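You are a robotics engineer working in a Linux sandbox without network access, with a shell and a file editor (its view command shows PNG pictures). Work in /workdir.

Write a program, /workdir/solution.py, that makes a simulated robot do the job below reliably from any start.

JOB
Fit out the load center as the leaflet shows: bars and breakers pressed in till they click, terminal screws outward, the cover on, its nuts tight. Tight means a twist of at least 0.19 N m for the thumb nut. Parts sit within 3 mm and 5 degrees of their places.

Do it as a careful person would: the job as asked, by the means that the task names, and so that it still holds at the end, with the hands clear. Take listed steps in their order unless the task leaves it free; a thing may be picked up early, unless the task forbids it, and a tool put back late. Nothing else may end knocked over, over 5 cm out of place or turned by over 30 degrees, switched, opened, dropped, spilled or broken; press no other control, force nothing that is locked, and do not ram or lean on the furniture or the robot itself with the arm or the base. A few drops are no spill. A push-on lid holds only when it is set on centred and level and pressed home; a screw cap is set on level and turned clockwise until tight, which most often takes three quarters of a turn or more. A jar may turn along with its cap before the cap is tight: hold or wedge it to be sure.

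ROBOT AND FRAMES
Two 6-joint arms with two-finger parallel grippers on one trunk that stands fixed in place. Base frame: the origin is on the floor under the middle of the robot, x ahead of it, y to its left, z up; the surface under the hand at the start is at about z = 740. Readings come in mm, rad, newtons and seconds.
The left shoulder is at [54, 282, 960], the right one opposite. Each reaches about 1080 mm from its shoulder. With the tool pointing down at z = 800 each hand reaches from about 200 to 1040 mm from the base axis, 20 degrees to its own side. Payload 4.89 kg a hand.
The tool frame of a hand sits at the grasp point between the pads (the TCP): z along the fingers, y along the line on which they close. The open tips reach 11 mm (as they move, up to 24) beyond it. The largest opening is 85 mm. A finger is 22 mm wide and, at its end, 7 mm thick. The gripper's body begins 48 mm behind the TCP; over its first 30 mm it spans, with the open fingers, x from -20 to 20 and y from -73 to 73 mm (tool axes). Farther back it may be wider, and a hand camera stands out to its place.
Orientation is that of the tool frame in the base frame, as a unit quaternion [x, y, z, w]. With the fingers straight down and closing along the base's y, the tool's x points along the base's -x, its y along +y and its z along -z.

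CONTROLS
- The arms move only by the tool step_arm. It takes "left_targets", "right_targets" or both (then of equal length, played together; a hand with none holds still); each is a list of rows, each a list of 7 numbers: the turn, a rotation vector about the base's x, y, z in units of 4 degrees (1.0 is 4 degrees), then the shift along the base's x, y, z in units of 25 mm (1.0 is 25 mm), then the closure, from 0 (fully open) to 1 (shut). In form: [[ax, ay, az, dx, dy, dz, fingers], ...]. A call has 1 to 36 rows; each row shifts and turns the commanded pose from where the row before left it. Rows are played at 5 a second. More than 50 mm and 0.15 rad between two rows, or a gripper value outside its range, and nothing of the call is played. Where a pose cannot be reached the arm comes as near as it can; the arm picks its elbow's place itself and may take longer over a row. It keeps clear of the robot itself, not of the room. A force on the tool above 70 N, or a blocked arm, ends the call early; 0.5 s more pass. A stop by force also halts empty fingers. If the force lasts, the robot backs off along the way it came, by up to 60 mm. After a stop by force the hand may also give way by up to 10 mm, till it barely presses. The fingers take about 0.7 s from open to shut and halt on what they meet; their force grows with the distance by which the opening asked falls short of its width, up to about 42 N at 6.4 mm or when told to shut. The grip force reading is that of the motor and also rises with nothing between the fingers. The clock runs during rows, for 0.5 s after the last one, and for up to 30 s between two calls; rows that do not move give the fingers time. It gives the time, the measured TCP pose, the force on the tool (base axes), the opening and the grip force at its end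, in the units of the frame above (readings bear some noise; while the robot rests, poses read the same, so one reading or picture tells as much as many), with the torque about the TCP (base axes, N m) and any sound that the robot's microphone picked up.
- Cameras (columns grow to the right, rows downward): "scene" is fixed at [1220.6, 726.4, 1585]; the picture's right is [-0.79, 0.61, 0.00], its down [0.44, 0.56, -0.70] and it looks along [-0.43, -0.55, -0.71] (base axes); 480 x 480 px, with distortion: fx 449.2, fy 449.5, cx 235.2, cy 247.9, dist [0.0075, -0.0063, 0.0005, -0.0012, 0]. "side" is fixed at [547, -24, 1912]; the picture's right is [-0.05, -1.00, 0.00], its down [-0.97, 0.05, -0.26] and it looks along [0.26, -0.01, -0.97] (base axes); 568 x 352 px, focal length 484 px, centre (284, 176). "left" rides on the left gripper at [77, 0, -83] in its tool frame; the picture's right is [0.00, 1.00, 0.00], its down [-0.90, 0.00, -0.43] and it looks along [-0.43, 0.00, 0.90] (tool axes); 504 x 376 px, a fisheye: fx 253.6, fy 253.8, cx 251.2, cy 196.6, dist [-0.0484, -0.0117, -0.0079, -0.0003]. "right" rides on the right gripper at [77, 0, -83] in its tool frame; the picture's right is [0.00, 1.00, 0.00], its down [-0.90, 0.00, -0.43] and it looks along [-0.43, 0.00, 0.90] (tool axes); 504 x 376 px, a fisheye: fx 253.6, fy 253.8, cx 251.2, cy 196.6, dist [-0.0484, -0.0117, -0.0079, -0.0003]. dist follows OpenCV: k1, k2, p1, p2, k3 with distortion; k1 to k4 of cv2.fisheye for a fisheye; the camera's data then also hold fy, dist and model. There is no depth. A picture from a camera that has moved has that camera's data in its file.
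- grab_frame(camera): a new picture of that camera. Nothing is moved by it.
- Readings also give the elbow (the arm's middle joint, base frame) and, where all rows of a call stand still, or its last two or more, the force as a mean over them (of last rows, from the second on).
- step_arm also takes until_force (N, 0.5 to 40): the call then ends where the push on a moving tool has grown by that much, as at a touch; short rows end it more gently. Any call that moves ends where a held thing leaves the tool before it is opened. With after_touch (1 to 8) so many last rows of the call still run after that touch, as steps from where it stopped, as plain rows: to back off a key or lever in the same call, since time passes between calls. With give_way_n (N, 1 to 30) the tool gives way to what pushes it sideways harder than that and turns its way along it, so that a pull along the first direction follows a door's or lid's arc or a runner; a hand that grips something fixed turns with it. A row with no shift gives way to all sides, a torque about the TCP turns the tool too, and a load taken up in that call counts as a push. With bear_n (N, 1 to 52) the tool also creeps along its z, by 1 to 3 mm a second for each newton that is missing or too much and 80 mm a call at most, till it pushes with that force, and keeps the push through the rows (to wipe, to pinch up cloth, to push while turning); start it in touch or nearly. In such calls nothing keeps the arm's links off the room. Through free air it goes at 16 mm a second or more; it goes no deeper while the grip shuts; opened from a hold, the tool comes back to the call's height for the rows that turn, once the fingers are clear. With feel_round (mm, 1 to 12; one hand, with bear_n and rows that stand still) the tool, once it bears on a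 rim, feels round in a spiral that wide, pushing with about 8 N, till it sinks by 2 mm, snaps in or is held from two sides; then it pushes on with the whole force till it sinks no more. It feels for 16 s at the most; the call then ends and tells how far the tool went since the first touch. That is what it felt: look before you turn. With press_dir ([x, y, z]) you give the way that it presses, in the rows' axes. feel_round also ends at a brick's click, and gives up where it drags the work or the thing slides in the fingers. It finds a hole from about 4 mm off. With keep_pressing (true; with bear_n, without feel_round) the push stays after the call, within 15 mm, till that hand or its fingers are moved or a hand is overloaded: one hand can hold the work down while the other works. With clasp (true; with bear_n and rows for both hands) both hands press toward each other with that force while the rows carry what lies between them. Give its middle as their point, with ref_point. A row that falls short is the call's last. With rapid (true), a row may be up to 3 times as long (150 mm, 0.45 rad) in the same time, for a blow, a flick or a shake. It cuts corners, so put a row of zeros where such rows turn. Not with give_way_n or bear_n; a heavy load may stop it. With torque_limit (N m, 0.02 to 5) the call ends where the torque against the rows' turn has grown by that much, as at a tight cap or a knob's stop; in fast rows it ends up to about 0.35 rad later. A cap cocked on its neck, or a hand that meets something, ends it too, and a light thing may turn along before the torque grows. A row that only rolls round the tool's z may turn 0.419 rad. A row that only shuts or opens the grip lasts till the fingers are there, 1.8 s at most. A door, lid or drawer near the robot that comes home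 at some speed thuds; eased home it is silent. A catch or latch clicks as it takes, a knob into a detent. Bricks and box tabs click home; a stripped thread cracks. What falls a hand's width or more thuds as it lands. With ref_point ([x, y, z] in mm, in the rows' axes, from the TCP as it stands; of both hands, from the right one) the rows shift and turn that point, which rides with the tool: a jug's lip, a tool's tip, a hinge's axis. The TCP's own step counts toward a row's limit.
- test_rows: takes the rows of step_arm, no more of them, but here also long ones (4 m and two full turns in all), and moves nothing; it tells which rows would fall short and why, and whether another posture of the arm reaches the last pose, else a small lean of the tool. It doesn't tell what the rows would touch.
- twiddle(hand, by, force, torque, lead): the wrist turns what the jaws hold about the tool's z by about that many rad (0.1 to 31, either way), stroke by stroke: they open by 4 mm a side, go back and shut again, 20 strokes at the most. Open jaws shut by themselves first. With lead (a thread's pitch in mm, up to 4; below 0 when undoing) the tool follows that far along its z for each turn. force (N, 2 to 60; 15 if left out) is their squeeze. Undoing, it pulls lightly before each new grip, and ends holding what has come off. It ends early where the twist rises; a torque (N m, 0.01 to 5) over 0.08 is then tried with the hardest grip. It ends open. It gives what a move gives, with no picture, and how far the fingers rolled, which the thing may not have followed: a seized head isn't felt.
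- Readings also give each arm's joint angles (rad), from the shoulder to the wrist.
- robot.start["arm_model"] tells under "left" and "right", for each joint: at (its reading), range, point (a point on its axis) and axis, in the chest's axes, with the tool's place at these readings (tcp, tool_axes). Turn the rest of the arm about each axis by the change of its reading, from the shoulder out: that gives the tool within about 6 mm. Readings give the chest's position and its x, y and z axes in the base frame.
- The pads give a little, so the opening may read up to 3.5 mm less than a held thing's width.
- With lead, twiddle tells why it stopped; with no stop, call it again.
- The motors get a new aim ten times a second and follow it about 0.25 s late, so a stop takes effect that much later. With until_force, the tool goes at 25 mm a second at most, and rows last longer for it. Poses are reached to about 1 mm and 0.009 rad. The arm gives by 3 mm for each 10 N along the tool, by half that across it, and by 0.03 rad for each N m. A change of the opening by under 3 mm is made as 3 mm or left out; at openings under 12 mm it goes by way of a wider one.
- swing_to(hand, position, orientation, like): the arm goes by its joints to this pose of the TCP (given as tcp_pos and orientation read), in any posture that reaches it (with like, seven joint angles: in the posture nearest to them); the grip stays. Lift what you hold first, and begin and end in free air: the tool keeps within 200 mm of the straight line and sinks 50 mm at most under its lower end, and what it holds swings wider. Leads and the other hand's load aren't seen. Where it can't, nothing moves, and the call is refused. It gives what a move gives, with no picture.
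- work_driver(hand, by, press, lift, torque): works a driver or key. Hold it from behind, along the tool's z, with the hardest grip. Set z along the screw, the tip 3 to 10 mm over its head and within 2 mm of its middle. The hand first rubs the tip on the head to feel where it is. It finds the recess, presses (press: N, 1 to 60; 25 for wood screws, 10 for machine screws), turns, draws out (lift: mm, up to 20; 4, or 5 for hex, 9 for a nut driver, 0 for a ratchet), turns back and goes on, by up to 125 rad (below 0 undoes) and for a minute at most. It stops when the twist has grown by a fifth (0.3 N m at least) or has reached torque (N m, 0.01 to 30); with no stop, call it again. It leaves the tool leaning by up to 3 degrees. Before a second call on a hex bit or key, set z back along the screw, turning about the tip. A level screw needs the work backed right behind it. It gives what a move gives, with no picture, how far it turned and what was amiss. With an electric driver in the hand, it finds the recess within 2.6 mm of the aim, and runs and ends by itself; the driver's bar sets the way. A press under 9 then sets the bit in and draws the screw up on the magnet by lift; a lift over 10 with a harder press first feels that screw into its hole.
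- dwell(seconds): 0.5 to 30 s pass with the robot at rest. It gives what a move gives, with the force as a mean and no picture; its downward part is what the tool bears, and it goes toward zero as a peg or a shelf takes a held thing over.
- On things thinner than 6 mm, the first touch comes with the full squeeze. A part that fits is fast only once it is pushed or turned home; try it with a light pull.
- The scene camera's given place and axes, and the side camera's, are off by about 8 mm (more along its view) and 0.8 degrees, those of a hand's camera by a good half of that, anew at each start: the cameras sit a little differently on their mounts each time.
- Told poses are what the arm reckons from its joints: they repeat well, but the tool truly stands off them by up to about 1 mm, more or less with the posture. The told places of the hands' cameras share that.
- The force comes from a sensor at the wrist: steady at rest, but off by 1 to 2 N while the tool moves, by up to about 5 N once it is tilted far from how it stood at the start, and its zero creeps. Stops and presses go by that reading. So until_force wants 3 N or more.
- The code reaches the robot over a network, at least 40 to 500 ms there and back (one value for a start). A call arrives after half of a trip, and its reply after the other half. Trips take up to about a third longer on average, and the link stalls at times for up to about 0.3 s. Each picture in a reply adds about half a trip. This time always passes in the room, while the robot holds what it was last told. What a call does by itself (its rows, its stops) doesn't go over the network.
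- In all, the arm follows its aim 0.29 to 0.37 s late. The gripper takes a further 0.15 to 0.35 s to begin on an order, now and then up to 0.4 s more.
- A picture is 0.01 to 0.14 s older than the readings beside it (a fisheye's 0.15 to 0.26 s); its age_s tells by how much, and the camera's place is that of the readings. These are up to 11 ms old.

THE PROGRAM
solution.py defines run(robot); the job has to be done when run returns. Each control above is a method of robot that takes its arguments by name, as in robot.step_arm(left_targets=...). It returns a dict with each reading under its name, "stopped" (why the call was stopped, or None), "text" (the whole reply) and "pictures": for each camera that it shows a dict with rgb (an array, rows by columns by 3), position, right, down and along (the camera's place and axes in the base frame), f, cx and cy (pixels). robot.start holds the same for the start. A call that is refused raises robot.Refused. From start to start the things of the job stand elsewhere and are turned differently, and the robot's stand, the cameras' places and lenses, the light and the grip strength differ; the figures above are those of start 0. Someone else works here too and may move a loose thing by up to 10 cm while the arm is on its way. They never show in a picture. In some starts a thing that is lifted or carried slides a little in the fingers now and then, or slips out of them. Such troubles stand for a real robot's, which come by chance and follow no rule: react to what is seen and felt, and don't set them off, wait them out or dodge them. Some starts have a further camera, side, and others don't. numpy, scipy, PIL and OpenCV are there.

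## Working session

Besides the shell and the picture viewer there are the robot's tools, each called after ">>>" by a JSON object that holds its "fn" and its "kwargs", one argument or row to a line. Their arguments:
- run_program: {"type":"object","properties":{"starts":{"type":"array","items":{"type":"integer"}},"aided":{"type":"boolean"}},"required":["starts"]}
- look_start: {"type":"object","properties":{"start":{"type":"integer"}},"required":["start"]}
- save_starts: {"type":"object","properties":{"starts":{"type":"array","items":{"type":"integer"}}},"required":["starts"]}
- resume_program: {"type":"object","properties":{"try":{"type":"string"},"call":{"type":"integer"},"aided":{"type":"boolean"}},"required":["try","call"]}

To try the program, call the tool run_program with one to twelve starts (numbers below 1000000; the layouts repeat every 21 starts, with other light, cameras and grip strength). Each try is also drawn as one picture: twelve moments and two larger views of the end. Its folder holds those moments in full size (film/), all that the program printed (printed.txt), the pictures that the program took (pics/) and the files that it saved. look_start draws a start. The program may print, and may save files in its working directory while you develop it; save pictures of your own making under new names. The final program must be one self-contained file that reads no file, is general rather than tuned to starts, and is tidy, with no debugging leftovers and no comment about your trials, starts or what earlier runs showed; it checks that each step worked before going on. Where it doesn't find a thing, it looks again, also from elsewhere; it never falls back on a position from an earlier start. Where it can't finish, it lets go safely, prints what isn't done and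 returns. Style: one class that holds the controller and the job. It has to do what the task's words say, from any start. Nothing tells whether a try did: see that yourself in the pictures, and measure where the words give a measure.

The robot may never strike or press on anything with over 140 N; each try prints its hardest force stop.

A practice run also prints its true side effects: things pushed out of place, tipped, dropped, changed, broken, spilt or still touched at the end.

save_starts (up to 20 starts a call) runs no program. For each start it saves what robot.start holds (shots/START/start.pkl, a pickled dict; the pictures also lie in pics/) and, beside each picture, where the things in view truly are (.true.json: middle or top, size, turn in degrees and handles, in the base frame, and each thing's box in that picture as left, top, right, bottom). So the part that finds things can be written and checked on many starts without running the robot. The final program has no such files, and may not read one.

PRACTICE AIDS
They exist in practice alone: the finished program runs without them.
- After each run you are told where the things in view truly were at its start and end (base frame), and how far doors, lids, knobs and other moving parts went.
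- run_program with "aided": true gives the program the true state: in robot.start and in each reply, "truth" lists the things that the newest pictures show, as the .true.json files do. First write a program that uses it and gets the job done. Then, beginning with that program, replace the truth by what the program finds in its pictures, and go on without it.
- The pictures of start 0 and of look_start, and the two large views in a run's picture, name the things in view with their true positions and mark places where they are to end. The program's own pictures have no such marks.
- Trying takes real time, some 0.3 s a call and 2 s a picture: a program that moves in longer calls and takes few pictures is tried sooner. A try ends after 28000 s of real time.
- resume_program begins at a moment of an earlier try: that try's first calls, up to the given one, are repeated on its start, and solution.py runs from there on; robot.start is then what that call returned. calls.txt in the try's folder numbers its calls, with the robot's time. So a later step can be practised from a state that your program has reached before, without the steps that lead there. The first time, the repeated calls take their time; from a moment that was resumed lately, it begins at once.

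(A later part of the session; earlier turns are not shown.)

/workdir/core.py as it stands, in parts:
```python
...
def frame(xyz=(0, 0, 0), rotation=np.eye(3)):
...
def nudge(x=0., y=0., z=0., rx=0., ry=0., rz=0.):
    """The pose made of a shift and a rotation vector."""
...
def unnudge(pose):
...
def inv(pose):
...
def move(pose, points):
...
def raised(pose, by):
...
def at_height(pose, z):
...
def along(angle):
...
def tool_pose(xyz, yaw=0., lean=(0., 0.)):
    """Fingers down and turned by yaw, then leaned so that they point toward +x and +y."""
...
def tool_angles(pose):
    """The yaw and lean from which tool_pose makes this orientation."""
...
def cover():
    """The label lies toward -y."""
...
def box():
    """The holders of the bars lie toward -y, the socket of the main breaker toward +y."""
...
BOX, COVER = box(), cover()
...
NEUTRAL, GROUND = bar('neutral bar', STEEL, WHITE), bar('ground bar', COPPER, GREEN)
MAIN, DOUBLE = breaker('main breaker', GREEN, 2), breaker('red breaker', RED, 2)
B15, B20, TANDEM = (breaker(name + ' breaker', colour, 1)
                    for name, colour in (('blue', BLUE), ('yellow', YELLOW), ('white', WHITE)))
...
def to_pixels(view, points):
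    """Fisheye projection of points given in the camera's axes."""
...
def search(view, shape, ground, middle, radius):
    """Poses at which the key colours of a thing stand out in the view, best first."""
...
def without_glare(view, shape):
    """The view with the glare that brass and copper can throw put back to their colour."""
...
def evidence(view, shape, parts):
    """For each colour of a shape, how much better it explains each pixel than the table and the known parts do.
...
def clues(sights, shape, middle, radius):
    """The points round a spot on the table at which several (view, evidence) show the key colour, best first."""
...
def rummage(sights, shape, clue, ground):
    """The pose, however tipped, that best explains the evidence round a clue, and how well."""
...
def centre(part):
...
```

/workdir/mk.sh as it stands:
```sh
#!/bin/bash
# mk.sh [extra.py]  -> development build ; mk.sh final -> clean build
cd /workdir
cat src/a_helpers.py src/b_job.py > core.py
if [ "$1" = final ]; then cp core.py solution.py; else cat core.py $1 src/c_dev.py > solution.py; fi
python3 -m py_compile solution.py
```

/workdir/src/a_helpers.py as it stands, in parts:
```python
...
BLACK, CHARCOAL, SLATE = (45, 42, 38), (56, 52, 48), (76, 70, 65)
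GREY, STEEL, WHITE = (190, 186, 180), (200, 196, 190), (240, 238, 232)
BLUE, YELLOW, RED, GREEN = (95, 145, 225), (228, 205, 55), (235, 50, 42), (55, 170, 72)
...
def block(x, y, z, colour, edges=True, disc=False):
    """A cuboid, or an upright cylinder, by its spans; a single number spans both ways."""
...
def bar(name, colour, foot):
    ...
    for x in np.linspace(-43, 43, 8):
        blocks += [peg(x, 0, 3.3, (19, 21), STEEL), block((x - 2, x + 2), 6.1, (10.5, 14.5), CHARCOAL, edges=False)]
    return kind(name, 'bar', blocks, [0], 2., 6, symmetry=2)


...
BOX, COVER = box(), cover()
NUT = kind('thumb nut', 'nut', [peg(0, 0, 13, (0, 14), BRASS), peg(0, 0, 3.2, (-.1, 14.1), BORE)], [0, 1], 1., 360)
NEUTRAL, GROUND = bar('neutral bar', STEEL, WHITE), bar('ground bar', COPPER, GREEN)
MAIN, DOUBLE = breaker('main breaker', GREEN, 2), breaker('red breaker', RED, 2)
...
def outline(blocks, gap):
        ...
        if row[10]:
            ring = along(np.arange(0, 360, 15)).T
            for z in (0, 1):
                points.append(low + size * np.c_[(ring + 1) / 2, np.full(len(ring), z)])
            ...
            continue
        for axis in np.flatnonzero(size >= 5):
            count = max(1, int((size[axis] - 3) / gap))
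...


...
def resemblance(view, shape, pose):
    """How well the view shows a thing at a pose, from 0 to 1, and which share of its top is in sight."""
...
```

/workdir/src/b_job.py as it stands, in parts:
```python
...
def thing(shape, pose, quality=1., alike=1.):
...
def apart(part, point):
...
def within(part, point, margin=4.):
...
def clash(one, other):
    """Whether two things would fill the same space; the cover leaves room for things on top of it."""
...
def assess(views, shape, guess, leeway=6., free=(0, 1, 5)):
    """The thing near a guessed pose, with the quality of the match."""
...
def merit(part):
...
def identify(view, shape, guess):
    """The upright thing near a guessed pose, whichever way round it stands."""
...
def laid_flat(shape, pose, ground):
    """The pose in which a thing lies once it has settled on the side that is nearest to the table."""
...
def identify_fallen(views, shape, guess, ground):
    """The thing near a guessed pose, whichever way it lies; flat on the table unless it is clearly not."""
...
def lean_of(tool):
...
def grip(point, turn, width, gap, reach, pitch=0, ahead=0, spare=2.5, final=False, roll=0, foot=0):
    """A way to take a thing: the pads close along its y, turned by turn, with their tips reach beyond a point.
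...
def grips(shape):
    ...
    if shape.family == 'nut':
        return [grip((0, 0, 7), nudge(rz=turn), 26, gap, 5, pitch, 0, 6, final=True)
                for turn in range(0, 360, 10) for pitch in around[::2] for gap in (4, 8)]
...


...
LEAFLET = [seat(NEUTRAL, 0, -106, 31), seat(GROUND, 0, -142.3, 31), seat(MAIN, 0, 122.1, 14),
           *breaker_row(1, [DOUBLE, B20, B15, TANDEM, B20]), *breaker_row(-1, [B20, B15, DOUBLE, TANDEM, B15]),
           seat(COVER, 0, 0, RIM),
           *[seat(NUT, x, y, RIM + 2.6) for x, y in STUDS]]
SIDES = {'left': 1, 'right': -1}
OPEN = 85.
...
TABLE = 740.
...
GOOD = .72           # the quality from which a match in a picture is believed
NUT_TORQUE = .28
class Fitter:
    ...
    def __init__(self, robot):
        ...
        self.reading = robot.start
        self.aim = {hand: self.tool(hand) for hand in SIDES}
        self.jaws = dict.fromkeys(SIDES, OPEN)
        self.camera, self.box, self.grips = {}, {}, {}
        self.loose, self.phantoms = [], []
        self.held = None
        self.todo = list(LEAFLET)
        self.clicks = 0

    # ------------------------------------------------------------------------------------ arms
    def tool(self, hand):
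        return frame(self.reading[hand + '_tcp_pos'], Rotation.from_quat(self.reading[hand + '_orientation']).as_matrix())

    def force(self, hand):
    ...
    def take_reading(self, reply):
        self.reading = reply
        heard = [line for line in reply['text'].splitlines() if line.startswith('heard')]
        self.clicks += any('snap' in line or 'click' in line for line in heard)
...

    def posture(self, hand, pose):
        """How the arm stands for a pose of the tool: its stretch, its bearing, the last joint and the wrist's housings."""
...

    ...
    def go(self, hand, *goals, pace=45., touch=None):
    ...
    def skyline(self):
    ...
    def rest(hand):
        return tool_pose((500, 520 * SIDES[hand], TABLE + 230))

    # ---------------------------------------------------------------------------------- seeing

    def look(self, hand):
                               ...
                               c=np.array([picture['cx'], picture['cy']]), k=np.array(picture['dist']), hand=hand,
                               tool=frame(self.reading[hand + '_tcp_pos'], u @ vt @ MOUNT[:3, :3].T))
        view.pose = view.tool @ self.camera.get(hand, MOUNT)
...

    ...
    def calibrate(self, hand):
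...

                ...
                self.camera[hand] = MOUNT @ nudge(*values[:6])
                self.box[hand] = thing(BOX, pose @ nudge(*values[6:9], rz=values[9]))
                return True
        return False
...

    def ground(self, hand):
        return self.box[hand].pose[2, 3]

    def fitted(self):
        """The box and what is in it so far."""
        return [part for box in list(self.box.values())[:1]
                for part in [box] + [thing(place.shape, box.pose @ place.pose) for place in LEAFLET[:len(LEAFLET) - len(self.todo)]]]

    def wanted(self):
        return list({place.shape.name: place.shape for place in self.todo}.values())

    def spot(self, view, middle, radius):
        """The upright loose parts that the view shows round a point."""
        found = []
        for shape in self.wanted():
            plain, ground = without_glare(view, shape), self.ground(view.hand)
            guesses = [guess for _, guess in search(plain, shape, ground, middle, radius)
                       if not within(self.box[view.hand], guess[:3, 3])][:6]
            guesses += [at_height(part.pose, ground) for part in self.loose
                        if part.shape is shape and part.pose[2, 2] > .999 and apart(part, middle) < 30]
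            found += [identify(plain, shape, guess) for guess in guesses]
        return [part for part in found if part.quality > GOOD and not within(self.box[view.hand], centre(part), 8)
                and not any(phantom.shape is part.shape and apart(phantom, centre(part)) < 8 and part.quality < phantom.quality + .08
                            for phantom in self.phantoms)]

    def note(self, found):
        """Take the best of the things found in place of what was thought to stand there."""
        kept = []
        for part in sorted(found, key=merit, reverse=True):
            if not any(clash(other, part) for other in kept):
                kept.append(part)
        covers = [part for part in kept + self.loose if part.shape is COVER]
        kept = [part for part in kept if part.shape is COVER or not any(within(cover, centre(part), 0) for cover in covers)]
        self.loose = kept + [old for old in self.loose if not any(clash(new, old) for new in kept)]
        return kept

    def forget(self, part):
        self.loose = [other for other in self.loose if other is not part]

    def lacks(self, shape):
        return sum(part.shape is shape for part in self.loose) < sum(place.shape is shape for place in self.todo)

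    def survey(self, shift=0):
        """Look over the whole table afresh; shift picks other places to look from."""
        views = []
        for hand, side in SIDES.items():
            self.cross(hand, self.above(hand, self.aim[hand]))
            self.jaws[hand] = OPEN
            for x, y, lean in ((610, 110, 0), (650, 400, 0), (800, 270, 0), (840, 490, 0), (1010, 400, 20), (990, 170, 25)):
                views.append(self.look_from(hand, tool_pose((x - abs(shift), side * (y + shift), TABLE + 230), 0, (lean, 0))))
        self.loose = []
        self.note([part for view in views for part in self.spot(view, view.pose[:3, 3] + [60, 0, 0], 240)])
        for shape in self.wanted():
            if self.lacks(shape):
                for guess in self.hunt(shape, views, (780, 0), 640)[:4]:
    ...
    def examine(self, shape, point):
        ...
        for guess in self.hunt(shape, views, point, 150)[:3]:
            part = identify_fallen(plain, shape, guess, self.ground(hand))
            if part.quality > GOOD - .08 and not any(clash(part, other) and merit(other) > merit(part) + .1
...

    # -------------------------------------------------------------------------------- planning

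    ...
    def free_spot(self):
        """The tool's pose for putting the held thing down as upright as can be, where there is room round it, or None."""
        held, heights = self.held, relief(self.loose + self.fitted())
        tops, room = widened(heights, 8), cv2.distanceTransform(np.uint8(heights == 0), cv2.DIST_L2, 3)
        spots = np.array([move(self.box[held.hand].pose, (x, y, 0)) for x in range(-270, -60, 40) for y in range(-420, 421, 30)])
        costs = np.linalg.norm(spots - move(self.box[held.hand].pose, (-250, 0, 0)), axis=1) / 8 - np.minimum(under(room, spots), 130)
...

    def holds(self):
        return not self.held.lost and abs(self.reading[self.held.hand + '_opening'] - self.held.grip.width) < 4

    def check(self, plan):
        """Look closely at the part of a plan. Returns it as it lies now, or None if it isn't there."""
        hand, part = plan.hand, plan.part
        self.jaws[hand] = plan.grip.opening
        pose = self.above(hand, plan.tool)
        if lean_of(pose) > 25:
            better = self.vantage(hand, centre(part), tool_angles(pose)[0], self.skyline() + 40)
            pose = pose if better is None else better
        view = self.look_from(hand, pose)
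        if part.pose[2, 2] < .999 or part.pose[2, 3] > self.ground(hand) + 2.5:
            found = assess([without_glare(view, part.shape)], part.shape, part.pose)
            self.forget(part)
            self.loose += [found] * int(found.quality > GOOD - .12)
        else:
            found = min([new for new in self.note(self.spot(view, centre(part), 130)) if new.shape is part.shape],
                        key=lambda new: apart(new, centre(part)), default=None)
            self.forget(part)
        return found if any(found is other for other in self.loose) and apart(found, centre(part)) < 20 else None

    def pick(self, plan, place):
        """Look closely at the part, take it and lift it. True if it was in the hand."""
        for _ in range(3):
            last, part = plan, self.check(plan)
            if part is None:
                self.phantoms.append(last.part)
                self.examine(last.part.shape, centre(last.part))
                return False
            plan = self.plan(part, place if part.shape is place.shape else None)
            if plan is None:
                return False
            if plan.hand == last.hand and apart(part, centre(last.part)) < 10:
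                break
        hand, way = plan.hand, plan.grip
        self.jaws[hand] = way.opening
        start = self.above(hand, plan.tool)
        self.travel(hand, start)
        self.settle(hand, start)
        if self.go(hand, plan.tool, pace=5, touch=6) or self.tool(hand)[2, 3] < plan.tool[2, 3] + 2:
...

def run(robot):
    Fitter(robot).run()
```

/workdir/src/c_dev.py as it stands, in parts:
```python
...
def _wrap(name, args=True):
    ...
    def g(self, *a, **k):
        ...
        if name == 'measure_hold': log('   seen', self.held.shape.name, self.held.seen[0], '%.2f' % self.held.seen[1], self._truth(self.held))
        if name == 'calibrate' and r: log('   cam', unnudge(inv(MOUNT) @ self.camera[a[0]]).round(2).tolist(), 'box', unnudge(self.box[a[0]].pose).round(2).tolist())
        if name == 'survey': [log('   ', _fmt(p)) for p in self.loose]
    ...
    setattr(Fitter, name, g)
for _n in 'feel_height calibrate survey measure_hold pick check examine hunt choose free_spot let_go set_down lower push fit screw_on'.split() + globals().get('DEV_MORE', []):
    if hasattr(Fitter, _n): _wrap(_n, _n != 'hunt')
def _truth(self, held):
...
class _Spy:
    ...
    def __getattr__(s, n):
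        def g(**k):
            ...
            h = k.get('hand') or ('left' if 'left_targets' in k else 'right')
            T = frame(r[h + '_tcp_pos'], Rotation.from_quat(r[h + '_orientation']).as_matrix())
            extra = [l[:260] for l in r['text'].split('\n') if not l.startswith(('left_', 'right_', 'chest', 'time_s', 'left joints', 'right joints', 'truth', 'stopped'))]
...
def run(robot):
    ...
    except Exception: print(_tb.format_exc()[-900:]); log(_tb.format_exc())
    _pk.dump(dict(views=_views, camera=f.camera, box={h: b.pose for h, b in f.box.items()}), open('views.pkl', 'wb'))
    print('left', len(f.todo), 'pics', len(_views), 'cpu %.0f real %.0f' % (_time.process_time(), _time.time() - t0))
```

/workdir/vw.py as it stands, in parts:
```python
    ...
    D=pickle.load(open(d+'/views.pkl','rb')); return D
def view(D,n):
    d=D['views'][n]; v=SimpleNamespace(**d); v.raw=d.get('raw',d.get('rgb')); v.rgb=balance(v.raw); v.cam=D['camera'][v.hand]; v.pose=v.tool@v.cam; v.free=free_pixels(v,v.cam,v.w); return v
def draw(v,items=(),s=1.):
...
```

```bash
cd /workdir && cp -r src src_v2 && python3 - <<'E'
s=open('src/b_job.py').read()
def rep(a,b,n=1):
    global s
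    assert s.count(a)>=1,a
    if n==1: assert s.count(a)==1,(a,s.count(a))
    s=s.replace(a,b)
def between(a,b,new):
    global s
    i=s.index(a); j=s.index(b,i); s=s[:i]+new+s[j:]
rep("""        self.aim = {hand: self.tool(hand) for hand in SIDES}
""","""        self.offset = dict.fromkeys(SIDES, 0.)      # makes both arms agree on where the box is
        self.aim = {hand: self.tool(hand) for hand in SIDES}
""")
rep("""        self.camera, self.box, self.grips = {}, {}, {}
        self.loose, self.phantoms = [], []
        self.held = None
        self.todo = list(LEAFLET)
        self.clicks = 0
""","""        self.camera, self.grips = {}, {}
        self.box, self.ground = None, TABLE
        self.loose, self.phantoms = [], []
        self.held = None
        self.todo = list(LEAFLET)
""")
rep("""        return frame(self.reading[hand + '_tcp_pos'], Rotation.from_quat(self.reading[hand + '_orientation']).as_matrix())
""","""        return frame(np.add(self.reading[hand + '_tcp_pos'], self.offset[hand]),
                     Rotation.from_quat(self.reading[hand + '_orientation']).as_matrix())
""")
between("        heard = [line","    def posture","""        if self.held:
            heard = ' '.join(line for line in reply['text'].splitlines() if line.startswith('heard'))
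            self.held.clicked |= 'snap' in heard or 'click' in heard
            self.held.lost |= 'left the tool' in (reply['stopped'] or '')

""")
rep("tool=frame(self.reading[hand + '_tcp_pos'], u @ vt","tool=frame(self.tool(hand)[:3, 3], u @ vt")
rep("""                self.box[hand] = thing(BOX, pose @ nudge(*values[6:9], rz=values[9]))
""","""                pose = pose @ nudge(*values[6:9], rz=values[9])
                self.box = self.box or thing(BOX, pose)
                self.ground = self.box.pose[2, 3]
                self.offset[hand] = (self.box.pose - pose)[:3, 3]
                self.aim[hand] = frame(self.offset[hand]) @ self.aim[hand]
""")
between("    def ground(self","    def wanted",'''    def fitted(self):
        """The box and what is in it so far."""
        done = LEAFLET[:len(LEAFLET) - len(self.todo)]
        return [self.box] + [thing(place.shape, self.box.pose @ place.pose) for place in done] if self.box else []

''')
between("    def spot(self","    def note",'''    def spot(self, view, middle, radius):
        """The upright loose parts that the view shows on the table round a point."""
        found = []
        for shape in self.wanted():
            plain = without_glare(view, shape)
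            guesses = [guess for _, guess in search(plain, shape, self.ground, middle, radius)
                       if not within(self.box, guess[:3, 3])][:6]
            guesses += [at_height(part.pose, self.ground) for part in self.loose
                        if part.shape is shape and part.pose[2, 2] > .999 and apart(part, middle) < 30]
            found += [identify(plain, shape, guess) for guess in guesses]
        return [part for part in found if part.quality > GOOD and not within(self.box, centre(part), 8)
                and not any(phantom.shape is part.shape and apart(phantom, centre(part)) < 8 and part.quality < phantom.quality + .08
                            for phantom in self.phantoms)]

''')
between("        for shape in self.wanted():\n            if self.lacks","    # -------------------------------------------------------------------------------- planning",'''        for shape in self.wanted():
            for part in self.hunt(shape, views, (780, 0), 620, 12)[:4] if self.lacks(shape) else []:
                if self.lacks(shape):
                    self.examine(shape, centre(part))

    def hunt(self, shape, views, middle, radius, count):
        """Up to count things of a shape, however they lie, that would explain what the known ones don't; best first."""
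        sights = [(without_glare(view, shape), evidence(view, shape, self.loose + self.fitted())) for view in views]
        found = []
        for clue in [clue for clue in clues(sights, shape, np.r_[middle[:2], self.ground], radius) if 420 < clue[0] < 1130][:count]:
            nearest = sorted(sights, key=lambda sight: -sight[0].pose[:3, 2] @ (clue - sight[0].pose[:3, 3])
                             / np.sum((clue - sight[0].pose[:3, 3]) ** 2))
            pose, score = rummage(nearest[:4], shape, clue, self.ground)
            if score > .15:
                found.append(identify_fallen([view for view, _ in nearest[:3]], shape, pose, self.ground))
        return sorted(found, key=merit, reverse=True)

    def examine(self, shape, point):
        """Look from three sides for a thing near a point, however it lies, and note the things round it. Returns it or None."""
        point = np.r_[point[:2], self.ground + 20]
        hand = min(SIDES, key=lambda hand: self.posture(hand, tool_pose(point)).stretch)
        heading = self.posture(hand, tool_pose(point)).heading
        poses = [self.vantage(hand, point, heading + turn, self.skyline() + 60) for turn in (110, 0, -110)]
        self.cross(hand, self.above(hand, self.aim[hand]))
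        self.jaws[hand] = OPEN
        views = [self.look_from(hand, pose) for pose in poses if pose is not None]
        self.loose = [part for part in self.loose if part.shape is not shape or apart(part, point) > 20]
        if len(views) < 2:
            return None
        self.note([part for view in views for part in self.spot(view, point, 160) if part.shape is not shape])
        for part in self.hunt(shape, views, point, 170, 4):
            rivals = [other for other in self.loose if clash(part, other)]
            if part.quality > GOOD - .08 and all(merit(other) < merit(part) + .1 for other in rivals) and \\
                    not any(clash(part, other) for other in self.fitted()[1:]):
                self.forget(*rivals)
                self.loose.append(part)
                return part
        return None

''')
rep("""    def forget(self, part):
        self.loose = [other for other in self.loose if other is not part]
""","""    def forget(self, *parts):
        self.loose = [other for other in self.loose if all(other is not part for part in parts)]
""")
s=s.replace("self.box[held.hand]","self.box").replace("self.box[hand]","self.box").replace("self.ground(hand)","self.ground")
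rep("for x in range(-270, -60, 40)","for x in range(-290, -60, 40)")
rep("""                        return tool
        return None
""","""                        return tool
        return held.origin
""")
rep("where there is room round it, or None.","where there is room round it.")
between("    def holds(self)","def run(robot)",'''    def holds(self):
        """Whether the fingers still stand on something."""
        hand = self.held.hand
        return not self.held.lost and self.reading[hand + '_opening'] > self.jaws[hand] + 1.5

    def check(self, plan):
        """Look closely at the part of a plan. Returns it as it lies now, or None if it isn't there."""
        hand, part = plan.hand, plan.part
        self.jaws[hand] = plan.grip.opening
        pose = self.above(hand, plan.tool)
        if lean_of(pose) > 25:
            better = self.vantage(hand, centre(part), tool_angles(pose)[0], self.skyline() + 40)
            pose = pose if better is None else better
        view = self.look_from(hand, pose)
        if part.pose[2, 2] > .999 and part.pose[2, 3] < self.ground + 1:
            found = [new for new in self.note(self.spot(view, centre(part), 130)) if new.shape is part.shape]
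        else:
            found = [new for new in [assess([without_glare(view, part.shape)], part.shape, part.pose)] if new.quality > GOOD - .08]
            self.loose += found
        self.forget(part)
        return next((new for new in found if apart(new, centre(part)) < 20), None)

    def pick(self, plan, place):
        """Look closely at the part, take it and lift it. True if it was in the hand."""
        for _ in range(3):
            last = plan
            part = self.check(plan) or self.examine(plan.part.shape, centre(plan.part))
            if part is None:
                self.phantoms.append(last.part)
            plan = part and self.plan(part, place if part.shape is place.shape else None)
            if plan is None:
                return False
            if plan.hand == last.hand and apart(part, centre(last.part)) < 10:
                break
        hand, way = plan.hand, plan.grip
        self.jaws[hand] = way.opening
        start = self.above(hand, plan.tool)
        self.travel(hand, start)
        self.settle(hand, start)
        if self.go(hand, plan.tool, pace=5, touch=6) or self.tool(hand)[2, 3] < plan.tool[2, 3] + 2:
            self.set_jaws(hand, max(0, way.width - 8))
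            if abs(self.reading[hand + '_opening'] - way.width) < 4:
                self.held = SimpleNamespace(hand=hand, shape=part.shape, grip=way, direct=plan.direct, origin=plan.tool,
                                            pose=inv(plan.tool) @ part.pose @ way.rolled, lost=False, clicked=False)
                self.forget(part)
                self.go(hand, at_height(self.aim[hand], self.over(hand, self.aim[hand])), pace=12)
                return True
            self.set_jaws(hand, way.opening)
        self.go(hand, start, pace=15)
        self.phantoms.append(part)
        self.examine(part.shape, centre(part))
        return False

    def let_go(self):
        """Ease off the push, open the fingers and rise."""
        hand, opening = self.held.hand, self.held.grip.opening
        self.held = None
        self.go(hand, at_height(self.aim[hand], max(self.aim[hand][2, 3], self.tool(hand)[2, 3] - 1)))
        self.set_jaws(hand, opening)
        self.go(hand, self.above(hand, self.aim[hand]), pace=15)

    def set_down(self):
        """Put the held thing down on a free spot, as a rule in front of the box, where both hands reach it."""
        held, hand = self.held, self.held.hand
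        tool = self.free_spot()
        self.travel(hand, self.above(hand, tool))
        if self.holds() and self.go(hand, raised(tool, 12), pace=5, touch=6):
            self.go(hand, raised(tool, -10), pace=1.5, touch=3)
        if not self.holds():
            return False
        self.loose.append(thing(held.shape, laid_flat(held.shape, self.tool(hand) @ held.pose, self.ground)))
        self.phantoms = [phantom for phantom in self.phantoms if apart(phantom, centre(self.loose[-1])) > 30]
        self.let_go()
        return True

    def recover(self):
        """Look for a thing that has slipped out of the fingers, first under the hand."""
        shape, point = self.held.shape, move(self.tool(self.held.hand) @ self.held.pose, self.held.shape.middle)
        self.let_go()
        if self.examine(shape, point) is None:
            self.survey()

    def lower(self, place, slack, play, force):
        """Set the held thing on its place, each time a little shifted, by up to play; yields when it gets within slack."""
        held, hand = self.held, self.held.hand
        nominal = self.seat_pose(hand, place, held.pose) @ inv(held.pose)
        self.travel(hand, self.above(hand, nominal))
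        shifts = [ring * play / 2 * along(angle) for ring, step in ((0, 360), (1, 60), (2, 36)) for angle in range(0, 360, step)]
        height = self.aim[hand][2, 3]
        for shift in shifts:
            tool = frame(self.box.pose[:3, :3] @ [*(place.bias + shift), 0]) @ nominal
            if self.holds():
                self.settle(hand, at_height(tool, height))
            held.weight = self.force(hand)
            if self.holds() and (height < tool[2, 3] + 24 or self.go(hand, raised(tool, 20), pace=4, touch=5)):
                self.go(hand, raised(tool, -6), pace=2, touch=4)
            self.push(force, tool[2, 3] + slack)
            if held.clicked or self.holds() and self.tool(hand)[2, 3] < tool[2, 3] + slack:
                yield tool
            if not self.holds():
                return
            height = self.tool(hand)[2, 3] + 5
            self.go(hand, at_height(self.aim[hand], height))

    def push(self, force, floor=0.):
        """Push down step by step, giving way to the sides, till a click, that force or the floor height."""
        hand = self.held.hand
        for _ in range(16):
            felt = self.force(hand) - self.held.weight
            if self.held.clicked or felt[2] > force or self.tool(hand)[2, 3] < floor or not self.holds():
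                break
            aside = np.where(np.abs(felt[:2]) > 2, np.clip(felt[:2] * .15, -1, 1), 0)
            if not self.go(hand, frame((*aside, -3)) @ self.aim[hand]):
                break

    def click_in(self, place):
        for _ in self.lower(place, 8, 2.4, 16):
            self.push(55)
            if self.held.clicked:
                return True
        return False

    def put_cover_on(self, place):
        for tool in self.lower(place, 7, 2, 8):
            self.push(8)
            return self.holds()
        return False

    def screw_on(self, place):
        """Set the nut on its stud, run it down till it is tight, and feel that it sits on the cover."""
        hand = self.held.hand
        for tool in self.lower(place, 13, 1.8, 6):
            self.go(hand, raised(tool, -2), pace=2, touch=3)
            for _ in range(5):
                self.take_reading(self.robot.twiddle(hand=hand, by=31, force=15, torque=NUT_TORQUE, lead=1.))
                self.aim[hand], self.jaws[hand] = self.tool(hand), self.reading[hand + '_opening']
                if 'rose to the torque' in (self.reading['stopped'] or ''):
                    return True
            break
        return False

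    def fit(self, place):
        """Fetch a part for the place and fit it. True once it is fast."""
        method = {'cover': self.put_cover_on, 'nut': self.screw_on}.get(place.shape.family, self.click_in)
        shifts = [0, 50, -50]
        for _ in range(30):
            plan = self.choose(place)
            if plan is None:
                if not shifts:
                    return False
                self.survey(shifts.pop(0))
            elif self.pick(plan, place):
                if self.holds() and self.held.direct and method(place):
                    self.let_go()
                    return True
                if not (self.holds() and self.set_down()):
                    self.recover()
        return False

    def run(self):
        try:
            if all(self.calibrate(hand) for hand in SIDES):
                while self.todo and self.fit(self.todo[0]):
                    self.todo.pop(0)
        except self.robot.Refused as refusal:
            print('A call was refused:', refusal)
        if self.held and not self.set_down():
            self.let_go()
        for hand in SIDES:
            self.cross(hand, self.rest(hand))
        if self.todo:
            print('Not fitted:', ', '.join(place.shape.name for place in self.todo))


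''')
rep("nudge(rz=turn), 26, gap, 5, pitch","nudge(rz=turn), 26, gap, 3.5, pitch")
open('src/b_job.py','w').write(s)
d=open('src/c_dev.py').read()
d=d.replace("unnudge(self.box[a[0]].pose).round(2).tolist())","unnudge(self.box.pose).round(2).tolist(), self.offset[a[0]])")
d=d.replace("'feel_height calibrate survey measure_hold pick check examine hunt choose free_spot let_go set_down lower push fit screw_on'","'feel_height calibrate survey pick check examine hunt choose free_spot let_go set_down recover fit screw_on click_in put_cover_on'")
d=d.replace("_wrap(_n, _n != 'hunt')","_wrap(_n, _n not in ('hunt', 'choose', 'pick', 'check', 'click_in', 'screw_on', 'put_cover_on'))")
d=d.replace("box={h: b.pose for h, b in f.box.items()}","box=f.box.pose, offset=f.offset")
d=d.replace("T = frame(r[h + '_tcp_pos'],","T = frame(np.add(r[h + '_tcp_pos'], s.f.offset[h]),")
d=d.replace("def run(robot):","""def resume(f, name, done):
    D = _pk.load(open('/workdir/runs/%s/views.pkl' % name, 'rb')); f.camera = D['camera']
    if 'offset' in D: f.box = thing(BOX, D['box']); f.offset = D['offset']
    else: f.box = thing(BOX, D['box']['left']); f.offset['right'] = (D['box']['left'] - D['box']['right'])[:3, 3]
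    f.ground = f.box.pose[2, 3]; f.aim = {h: f.tool(h) for h in SIDES}; f.todo = f.todo[done:]
    f.jaws = {h: f.reading[h + '_opening'] for h in SIDES}
def run(robot):""")
open('src/c_dev.py','w').write(d)
v=open('vw.py').read()
v=v.replace("def view(D,n):","""def fitter(D,done=0):
    f=Fitter.__new__(Fitter); f.robot=SimpleNamespace(start={'chest position':[0,0,960]}); f.loose=[]; f.phantoms=[]; f.todo=list(LEAFLET)[done:]; f.grips={}; f.held=None; f.jaws=dict.fromkeys(SIDES,OPEN)
    f.box=thing(BOX,D['box'] if 'offset' in D else D['box']['left']); f.ground=f.box.pose[2,3]; f.camera=D['camera']; return f
def view(D,n):""")
v=v.replace("v.pose=v.tool@v.cam;","v.tool=v.tool if 'offset' in D else frame((D['box']['left']-D['box'][v.hand])[:3,3])@v.tool; v.pose=v.tool@v.cam;")
open('vw.py','w').write(v)
E
./mk.sh && cat > tmp/t_hunt.py <<'E'
import sys,time,os; sys.path.insert(0,'/workdir')
from vw import *
np.set_printoptions(precision=1,suppress=True)
D=load('runs/013_start4'); f=fitter(D)
V=[view(D,n) for n in range(22,34)]
t=time.time()
f.note([p for v in V for p in f.spot(v,v.pose[:3,3]+[60,0,0],240)])
for p in f.loose: print(p.shape.name,centre(p),round(p.quality,2),round(float(p.alike),2))
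print('t',time.time()-t)
f.loose=[p for p in f.loose if p.shape.family!='bar' and p.quality>.79]
for sh in (NEUTRAL,GROUND,MAIN,DOUBLE,B20,TANDEM):
    t=time.time(); print(sh.name); g=f.hunt(sh,V,(780,0),620,12); print('  t %.0f'%(time.time()-t))
    for p in g[:5]: print('    ',centre(p),p.pose[2,:3].round(2).tolist(),'q %.2f a %.2f'%(p.quality,p.alike))
E
timeout 570 python3 tmp/t_hunt.py
```

```text
cover [755.6 425.3 758.4] 1.0 0.85
blue breaker [ 639.4 -321.6  773.4] 0.96 0.85
thumb nut [996.3 147.9 747.7] 0.95 0.85
white breaker [ 837.7 -397.6  773.4] 0.92 0.86
blue breaker [ 668.6 -399.4  773.4] 0.97 0.67
red breaker [1004.9 -154.3  773.4] 0.98 0.66
yellow breaker [ 846.4 -351.4  773.4] 0.96 0.55
neutral bar [681.4 267.2 751.2] 0.77 0.92
thumb nut [1079.3  389.3  747.7] 0.83 0.78
neutral bar [550.6   7.4 751.2] 0.94 0.52
thumb nut [1015.7  196.5  747.7] 0.78 0.76
thumb nut [961.9 311.3 747.7] 0.84 0.57
yellow breaker [ 882.5 -300.1  773.4] 0.82 0.45
t 64.08211016654968
neutral bar
  t 28
     [551.2   7.7 751.2] [0.0, -0.0, 1.0] q 0.85 a 0.55
     [546.5  11.7 746.8] [0.0, -1.0, 0.0] q 0.80 a 0.50
     [1056.1  258.3  751.2] [-0.0, 0.0, -1.0] q 0.57 a 0.86
     [1061.4  167.3  751.2] [0.0, 0.0, -1.0] q 0.52 a 0.86
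     [1078.7  292.8  787.7] [0.82, 0.03, 0.57] q 0.51 a 0.71
ground bar
  t 13
     [985.8 330.9 746.8] [-0.0, 1.0, 0.0] q 0.88 a 0.49
main breaker
  t 4
     [1072.2 -352.4  766.3] [0.0, 1.0, -0.0] q 0.99 a 0.83
red breaker
  t 6
     [ 939.8 -482.4  766.3] [-0.0, 1.0, 0.0] q 0.99 a 0.86
yellow breaker
  t 9
     [ 589.  -197.9  753.2] [-0.0, 1.0, -0.0] q 0.97 a 0.80
white breaker
  t 10
     [ 739.3 -241.7  753.2] [0.0, 1.0, -0.0] q 0.95 a 0.87
```

```bash
cd /workdir && cat > tmp/t_close.py <<'E'
import sys,time,os; sys.path.insert(0,'/workdir')
from vw import *
np.set_printoptions(precision=1,suppress=True)
D=load('runs/013_start4'); f=fitter(D)
V=[view(D,n) for n in (34,35,36)]
t=time.time()
g=f.hunt(NEUTRAL,V,(560,0),170,4)
for p in g: print('    ',centre(p),p.pose[2,:3].round(2).tolist(),'q %.2f a %.2f'%(p.quality,p.alike))
print(time.time()-t)
p=g[0]
for roll in (0,90,180,270):
    m=frame(NEUTRAL.middle); q=assess(V,NEUTRAL,laid_flat(NEUTRAL,p.pose@m@nudge(rx=roll)@inv(m),f.ground),5); print(roll,centre(q),q.pose[2,:3].round(2).tolist(),'q %.2f a %.2f'%(q.quality,q.alike),[round(float(assess([v],NEUTRAL,q.pose).quality),2) for v in V])
def crop(v,P,items,s=4,r=70):
    im=draw(v,items,s)[::-1,::-1]; c=(to_pixels(v,move(inv(v.pose),P))*s).astype(int); im=cv2.copyMakeBorder(im,r*s,r*s,r*s,r*s,0); return im[c[1]+r*s//3:c[1]+2*r*s-r*s//3,c[0]:c[0]+2*r*s].copy()
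ims=[crop(v,centre(p),[],3) for v in V]+[crop(v,centre(p),[(NEUTRAL.blocks,inv(v.pose)@p.pose,(255,0,0))],3) for v in V]
D2=load('runs/014_start1'); 
for n,P in ((28,(900,246,750)),(29,(550,0,750))):
    v=view(D2,n); ims.append(crop(v,np.array(P),[],3))
montage(ims,'tmp/m1.png',3)
E
python3 tmp/t_close.py
```

```text
     [547.8  11.1 746.8] [-0.0, -1.0, 0.0] q 0.65 a 0.79
4.5800347328186035
0 [547.8  11.2 746.8] [0.0, -1.0, 0.0] q 0.63 a 0.79 [0.89, 0.67, 0.56]
90 [547.1  11.3 751.2] [0.0, 0.0, 1.0] q 0.38 a 0.69 [0.75, 0.54, 0.54]
180 [547.1  11.  746.8] [0.0, 1.0, 0.0] q 0.59 a 0.52 [0.53, 0.6, 0.55]
270 [545.6  11.2 751.2] [0.0, 0.0, -1.0] q 0.30 a 0.78 [0.75, 0.36, 0.42]
```

View /workdir/tmp/m1.png

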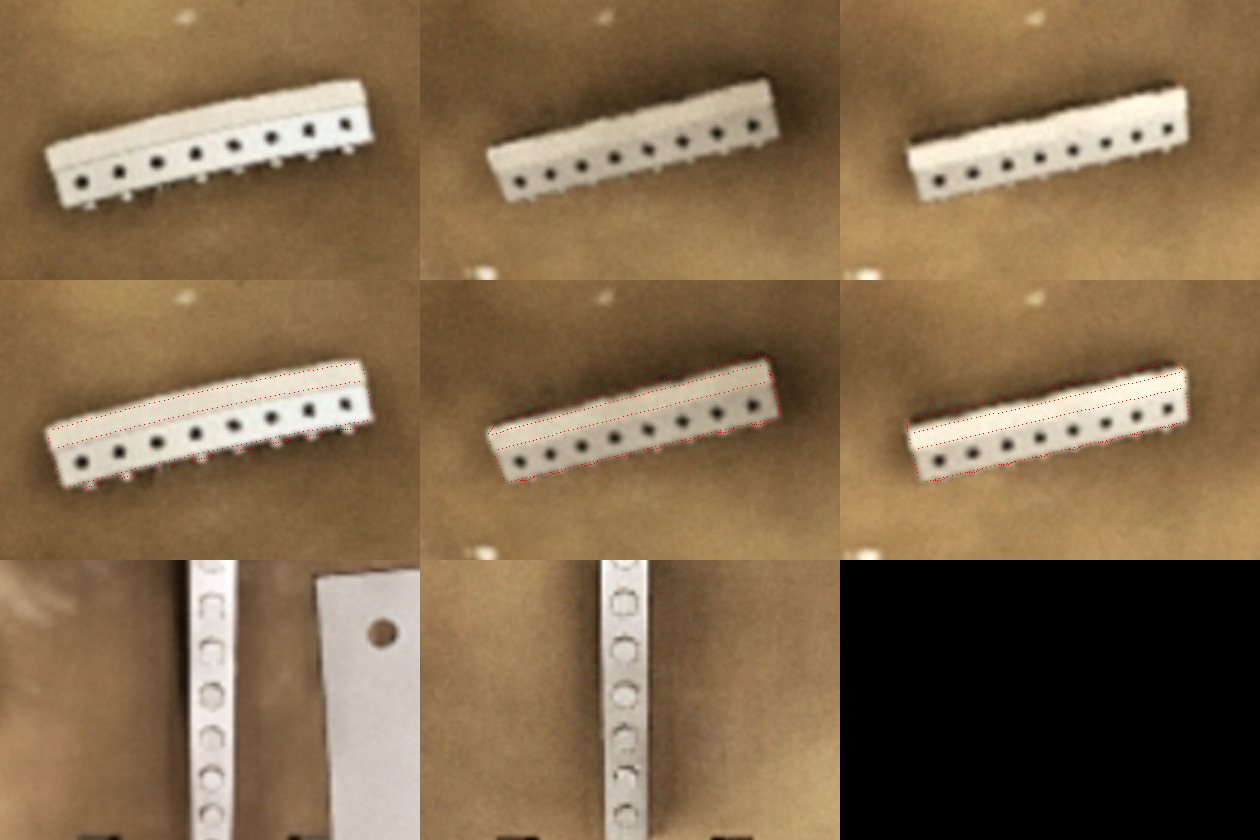

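```bash
cd /workdir && cat tmp/t_det.py tmp/t_rep.py tmp/t_cal.py | head -120
```

```text
from t_cal import *
import json,glob,collections
cal=pickle.load(open('tmp/cal.pkl','rb'))
def truth(s):
    T={}
    for f in glob.glob('shots/%d/pics/*.true.json'%s):
        for t in json.load(open(f))['things']: T[t['name'],tuple(t['centre'])]=t
    return list(T.values())
KINDS=[NEUTRAL,GROUND,MAIN,DOUBLE,B15,B20,TANDEM,COVER,NUT]
import core
def identify(v,shape,guess):
    p=core.identify(v,shape,guess); r,vis=resemblance(v,shape,p.pose); return r,p.quality,vis,p.pose
if __name__=='__main__':
  rec=[]; cols=collections.defaultdict(list)
  for s in range(1,11):
    V=pickle.load(open('runs/008_start%d/views.pkl'%s,'rb')); TR=truth(s); t0=time.time()
    for n,d in enumerate(V):
        if d['tag'] not in('over','high'): continue
        cam,Bx=cal[s,d['hand']]; v=mk(d,cam); mid=v.pose[:3,3]+[80,0,0]
        v0=v
        for sh in KINDS:
            v=without_glare(v0,sh)
            for sc,g in search(v,sh,Bx[2,3],mid,280)[:6]:
                if (np.abs(move(inv(Bx),g[:3,3])[:2])<BOX.half+6).all(): continue
                r,m,vis,P=identify(v,sh,g)
                cv=[t for t in TR if t['name']=='panel cover'][0]
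                if sh is not COVER and (np.abs(move(inv(nudge(*cv['centre'],rz=cv['yaw']+90)),P[:3,3])[:2])<COVER.half+3).all(): continue
                t=min(TR,key=lambda t:np.hypot(*(P[:2,3]-t['centre'][:2]))); e=P[:2,3]-t['centre'][:2]
                ey=wrap((bearing(P[:2,0])-t['yaw']-90)*sh.symmetry)/sh.symmetry
                q=inv(v.pose)@P; ang=np.degrees(np.arctan2(np.hypot(*(P[:2,3]-v.pose[:2,3])),v.pose[2,3]-740))
                rec.append((s,n,sh.name,sc,r,m,vis,ang,*P[:2,3],t['name'],np.hypot(*e),ey))
                if np.hypot(*e)<3 and r>.4 and vis>.9:
                    for k,row in enumerate(sh.blocks[:3]):
                        pt=row[:3]+(row[3:6]-row[:3])*np.array([[a,b,1] for a in(.15,.85) for b in (.3,.7)])
                        cols[sh.name,k].append(np.median(sample(v.rgb,to_pixels(v,move(q,pt))),0))
    print(s,round(time.time()-t0),end='; ',flush=True)
  pickle.dump(rec,open('tmp/rec.pkl','wb'))
  if 0: print(k,len(cols[k]),np.percentile(cols[k],[10,50,90],axis=0).round().astype(int).tolist())
import pickle,numpy as np,cv2
rec=pickle.load(open('tmp/rec.pkl','rb'))
names=sorted(set(r[2] for r in rec))
fam={'neutral bar':'neutral bar','ground bar':'ground bar','main breaker':'main breaker','red breaker':'double breaker','cover':'panel cover','thumb nut':'thumb nut'}
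im=np.full((900,1500,3),255,np.uint8)
for i,n in enumerate(names):
    ox,oy=(i%3)*500,(i//3)*300; cv2.putText(im,n,(ox+5,oy+15),0,.5,(0,0,0)); cv2.rectangle(im,(ox,oy),(ox+500,oy+300),(0,0,0))
    for g in np.arange(.2,1,.2): cv2.line(im,(ox+int(g*500),oy),(ox+int(g*500),oy+300),(220,220,220)); cv2.line(im,(ox,oy+int(g*300)),(ox+500,oy+int(g*300)),(220,220,220))
    E=[]
    for r in rec:
        if r[2]!=n or r[6]<.9 or r[7]>45: continue
        ok=r[10]==fam.get(n,'branch breaker') and r[11]<5 and (abs(r[12])<6 or n=='thumb nut')
        c=(0,160,0) if ok else ((255,0,0) if r[11]<15 and r[10]==fam.get(n,'branch breaker') else (0,0,255))
        cv2.circle(im,(ox+int(r[4]*500),oy+300-int(r[5]*300)),2,c,-1)
        if ok and r[4]>.4: E.append((r[11],abs(r[12])))
    print(n,len(E),np.percentile(E,[50,90,100],axis=0).round(1).tolist())
cv2.imwrite('tmp/m1.png',im)
import sys; sys.path.insert(0,'/workdir'); sys.path.insert(0,'/workdir/src')
from core import *
import pickle, time
np.set_printoptions(precision=2,suppress=True,linewidth=220)
def mk(d,cam=None):
    p=d['pic']; u,_,vt=np.linalg.svd(np.array([p['right'],p['down'],p['along']],float).T)
    v=SimpleNamespace(rgb=balance(p['rgb']),f=np.array([p['f'],p['fy']]),c=np.array([p['cx'],p['cy']]),k=np.array(p['dist']),w=d['w'],tag=d['tag'],
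      tool=frame(d['tcp'][:3,3],u@vt@MOUNT[:3,:3].T))
    v.glare=cv2.dilate(np.uint8(p['rgb'][...,1]>240),np.ones((2,2),np.uint8))>0
    v.free=free_pixels(v,cam,d['w']); v.pose=v.tool@(MOUNT if cam is None else cam); return v
if __name__=='__main__':
  out={}
  for s in range(1,11):
    V=pickle.load(open('runs/008_start%d/views.pkl'%s,'rb'))
    for h in ('left','right'):
        t0=time.time(); W=[d for d in V if d['hand']==h]
        F=[(mk(d),gripper(d['w'])) for d in W if d['tag']=='fingers']
        off,q=fit_edges(F,lambda v:[inv(MOUNT@nudge(*v))]*2,np.zeros(6),[6,6,6,.3,.3,.3],(30,20,12,6,3,2),1.5)
        cam=MOUNT@nudge(*off)
        hv=mk([d for d in W if d['tag']=='high'][0],cam)
        c=search(hv,BOX,740,np.array([820,0]),200); T=c[0][1]
        B=[mk(d,cam) for d in W if d['tag'] in('box','high')]
        T,q1=refine(hv,BOX,T,10)
        def poses(v): 
            C=MOUNT@nudge(*v[:6]); P=T@nudge(*v[6:9],rz=v[9]); return [inv(C)]*2+[inv(b.tool@C)@P for b in B]
        x,q2=fit_edges(F+[(b,BOX.blocks) for b in B],poses,np.r_[off,0,0,0,0],[6,6,6,.5,.5,.5,10,10,10,3],(6,4,3,2,2),3)
        P=T@nudge(*x[6:9],rz=x[9]); out[s,h]=(MOUNT@nudge(*x[:6]),P)
        print(s,h[0],'%.2f %.2f %.2f'%(q,q1,q2),'%.2f %d'%(c[0][0],len(c)),x[:6],(x[:3]-off[:3]).round(1),unnudge(P)[[0,1,2,5]],'%.1fs'%(time.time()-t0))
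  pickle.dump(out,open('tmp/cal.pkl','wb'))
```

```bash
cd /workdir && cat > tmp/t_reg.py <<'E'
import sys; sys.path.insert(0,'/workdir/tmp')
from t_cal import *
import json,glob,collections
cal=pickle.load(open('tmp/cal.pkl','rb'))
def truth(s):
    T={}
    for f in glob.glob('shots/%d/pics/*.true.json'%s):
        for t in json.load(open(f))['things']: T[t['name'],tuple(t['centre'])]=t
    return list(T.values())
names={'neutral bar':NEUTRAL,'ground bar':GROUND,'thumb nut':NUT}
Q=collections.defaultdict(list); FP=collections.defaultdict(list)
for s in range(1,11):
    V=pickle.load(open('runs/008_start%d/views.pkl'%s,'rb')); TR=truth(s)
    for n,d in enumerate(V):
        if d['tag'] not in('over',) : continue
        cam,Bx=cal[s,d['hand']]; v0=mk(d,cam); v0.raw=d['pic']['rgb']; mid=v0.pose[:3,3]+[60,0,0]; box=thing(BOX,Bx)
        cv=[t for t in TR if t['name']=='panel cover'][0]; cover=thing(COVER,nudge(*cv['centre'][:2],740,rz=cv['yaw']+90))
        for name,sh in names.items():
            v=without_glare(v0,sh)
            for t in TR:
                if t['name']==name and np.hypot(*(t['centre'][:2]-mid[:2]))<200:
                    g=nudge(*t['centre'][:2],740,rz=t['yaw']+90)
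                    if resemblance(v,sh,g)[1]>.95: p=identify(v,sh,g); Q[name].append((p.quality,p.alike,apart(p,t['centre'])))
            for sc,g in search(v,sh,740,mid,240)[:6]:
                if within(box,g[:3,3]) or min([np.hypot(*(g[:2,3]-t['centre'][:2])) for t in TR if t['name']==name]+[999])<15: continue
                p=identify(v,sh,g)
                if not within(box,centre(p),8) and not within(cover,centre(p),0) and p.quality>.55 and (sh is not NUT or p.alike<.5 or centre(p)[1]<0): FP[name].append((round(float(p.quality),2),round(float(p.alike),2),s,n,centre(p)[:2].round().tolist()))
for k in Q:
    a=np.array(Q[k]); print(k,len(a),'q',np.percentile(a[:,0],[0,5,25,50]),'alike',np.percentile(a[:,1],[0,5,50]),'err',np.percentile(a[:,2],[50,95,100])); print('   FP',sorted(FP[k],reverse=True)[:6])
E
time python3 tmp/t_reg.py
python3 - <<'E'
s=open('src/a_helpers.py').read()
s=s.replace("block((x - 2, x + 2), 6.1, (10.5, 14.5), CHARCOAL, edges=False)]","block((x - 2, x + 2), 6.1, (10.5, 14.5), CHARCOAL)]")
s=s.replace("np.flatnonzero(size >= 5)","np.flatnonzero(size > 3.5)")
s=s.replace("ring = along(np.arange(0, 360, 15)).T\n            for z","ring = along(np.arange(0, 360, 15 if size[0] > 6.5 else 30 if size[0] < 6.5 else 60)).T\n            for z") if 0 else s
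s=s.replace("ring = along(np.arange(0, 360, 15)).T\n            for z","ring = along(np.linspace(0, 360, max(8, int(np.pi * size[0] / gap)), endpoint=False)).T\n            for z")
s=s.replace("bar('neutral bar', STEEL, WHITE)","bar('neutral bar', STEEL, IVORY)")
s=s.replace("GREY, STEEL, WHITE = (190, 186, 180), (200, 196, 190), (240, 238, 232)","GREY, STEEL, IVORY, WHITE = (190, 186, 180), (200, 196, 190), (220, 214, 200), (240, 238, 232)")
open('src/a_helpers.py','w').write(s)
E
./mk.sh; python3 tmp/t_reg.py; python3 tmp/t_close.py
```

```text
thumb nut 23 q [0.81 0.82 0.85 0.86] alike [0.59 0.6  0.7 ] err [1.02 1.79 2.12]
   FP [(0.69, 0.49, 6, 13, [810.0, -380.0]), (0.68, 0.66, 9, 13, [860.0, -277.0]), (0.67, 0.6, 8, 12, [613.0, -99.0]), (0.67, 0.42, 6, 15, [693.0, -372.0]), (0.65, 0.53, 6, 15, [869.0, -321.0]), (0.64, 0.56, 1, 15, [835.0, -375.0])]
ground bar 15 q [0.87 0.91 0.96 0.97] alike [0.61 0.63 0.71] err [0.88 1.51 1.72]
   FP [(0.85, 0.59, 6, 2, [951.0, 449.0]), (0.59, 0.49, 4, 3, [969.0, 338.0]), (0.58, 0.42, 10, 1, [1017.0, 534.0])]
neutral bar 15 q [0.83 0.84 0.92 0.93] alike [0.53 0.56 0.9 ] err [0.88 1.71 1.83]
   FP [(0.93, 0.63, 6, 2, [947.0, 249.0]), (0.74, 0.53, 6, 14, [1052.0, -334.0]), (0.71, 0.5, 9, 13, [897.0, -438.0]), (0.68, 0.48, 4, 12, [797.0, -227.0]), (0.67, 0.67, 6, 2, [1110.0, 295.0]), (0.66, 0.56, 8, 14, [1094.0, -307.0])]
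thumb nut 23 q [0.72 0.75 0.77 0.81] alike [0.58 0.59 0.71] err [1.05 1.85 2.28]
   FP [(0.69, 0.45, 9, 15, [843.0, -301.0]), (0.67, 0.55, 1, 15, [836.0, -374.0]), (0.64, 0.66, 9, 13, [860.0, -277.0]), (0.62, 0.58, 5, 12, [788.0, -189.0]), (0.59, 0.63, 3, 15, [868.0, -392.0]), (0.59, 0.48, 6, 15, [867.0, -320.0])]
ground bar 15 q [0.81 0.85 0.9  0.93] alike [0.61 0.63 0.71] err [0.84 1.48 1.77]
   FP [(0.8, 0.59, 6, 2, [951.0, 449.0]), (0.56, 0.48, 4, 3, [969.0, 338.0])]
neutral bar 15 q [0.7  0.74 0.83 0.86] alike [0.54 0.56 0.9 ] err [0.88 1.77 1.79]
   FP [(0.93, 0.63, 6, 2, [947.0, 249.0]), (0.65, 0.48, 9, 13, [914.0, -442.0]), (0.61, 0.79, 9, 2, [1126.0, 192.0]), (0.6, 0.78, 6, 2, [1121.0, 245.0]), (0.59, 0.71, 4, 2, [1101.0, 263.0]), (0.59, 0.48, 4, 12, [797.0, -227.0])]
     [546.   10.6 748.2] [-0.01, -0.62, 0.78] q 0.98 a 0.71
4.296878337860107
0 [546.2  11.2 751.2] [0.0, -0.0, 1.0] q 0.39 a 0.67 [0.7, 0.49, 0.68]
90 [547.3  11.  746.8] [0.0, 1.0, 0.0] q 0.80 a 0.69 [0.6, 0.63, 0.79]
180 [545.3  11.2 751.2] [0.0, -0.0, -1.0] q 0.30 a 0.66 [0.66, 0.36, 0.58]
270 [545.7  10.6 746.8] [0.0, -1.0, -0.0] q 0.57 a 0.47 [0.49, 0.49, 0.64]
real	2m42.531s
user	2m37.749s
sys	0m1.134s
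```

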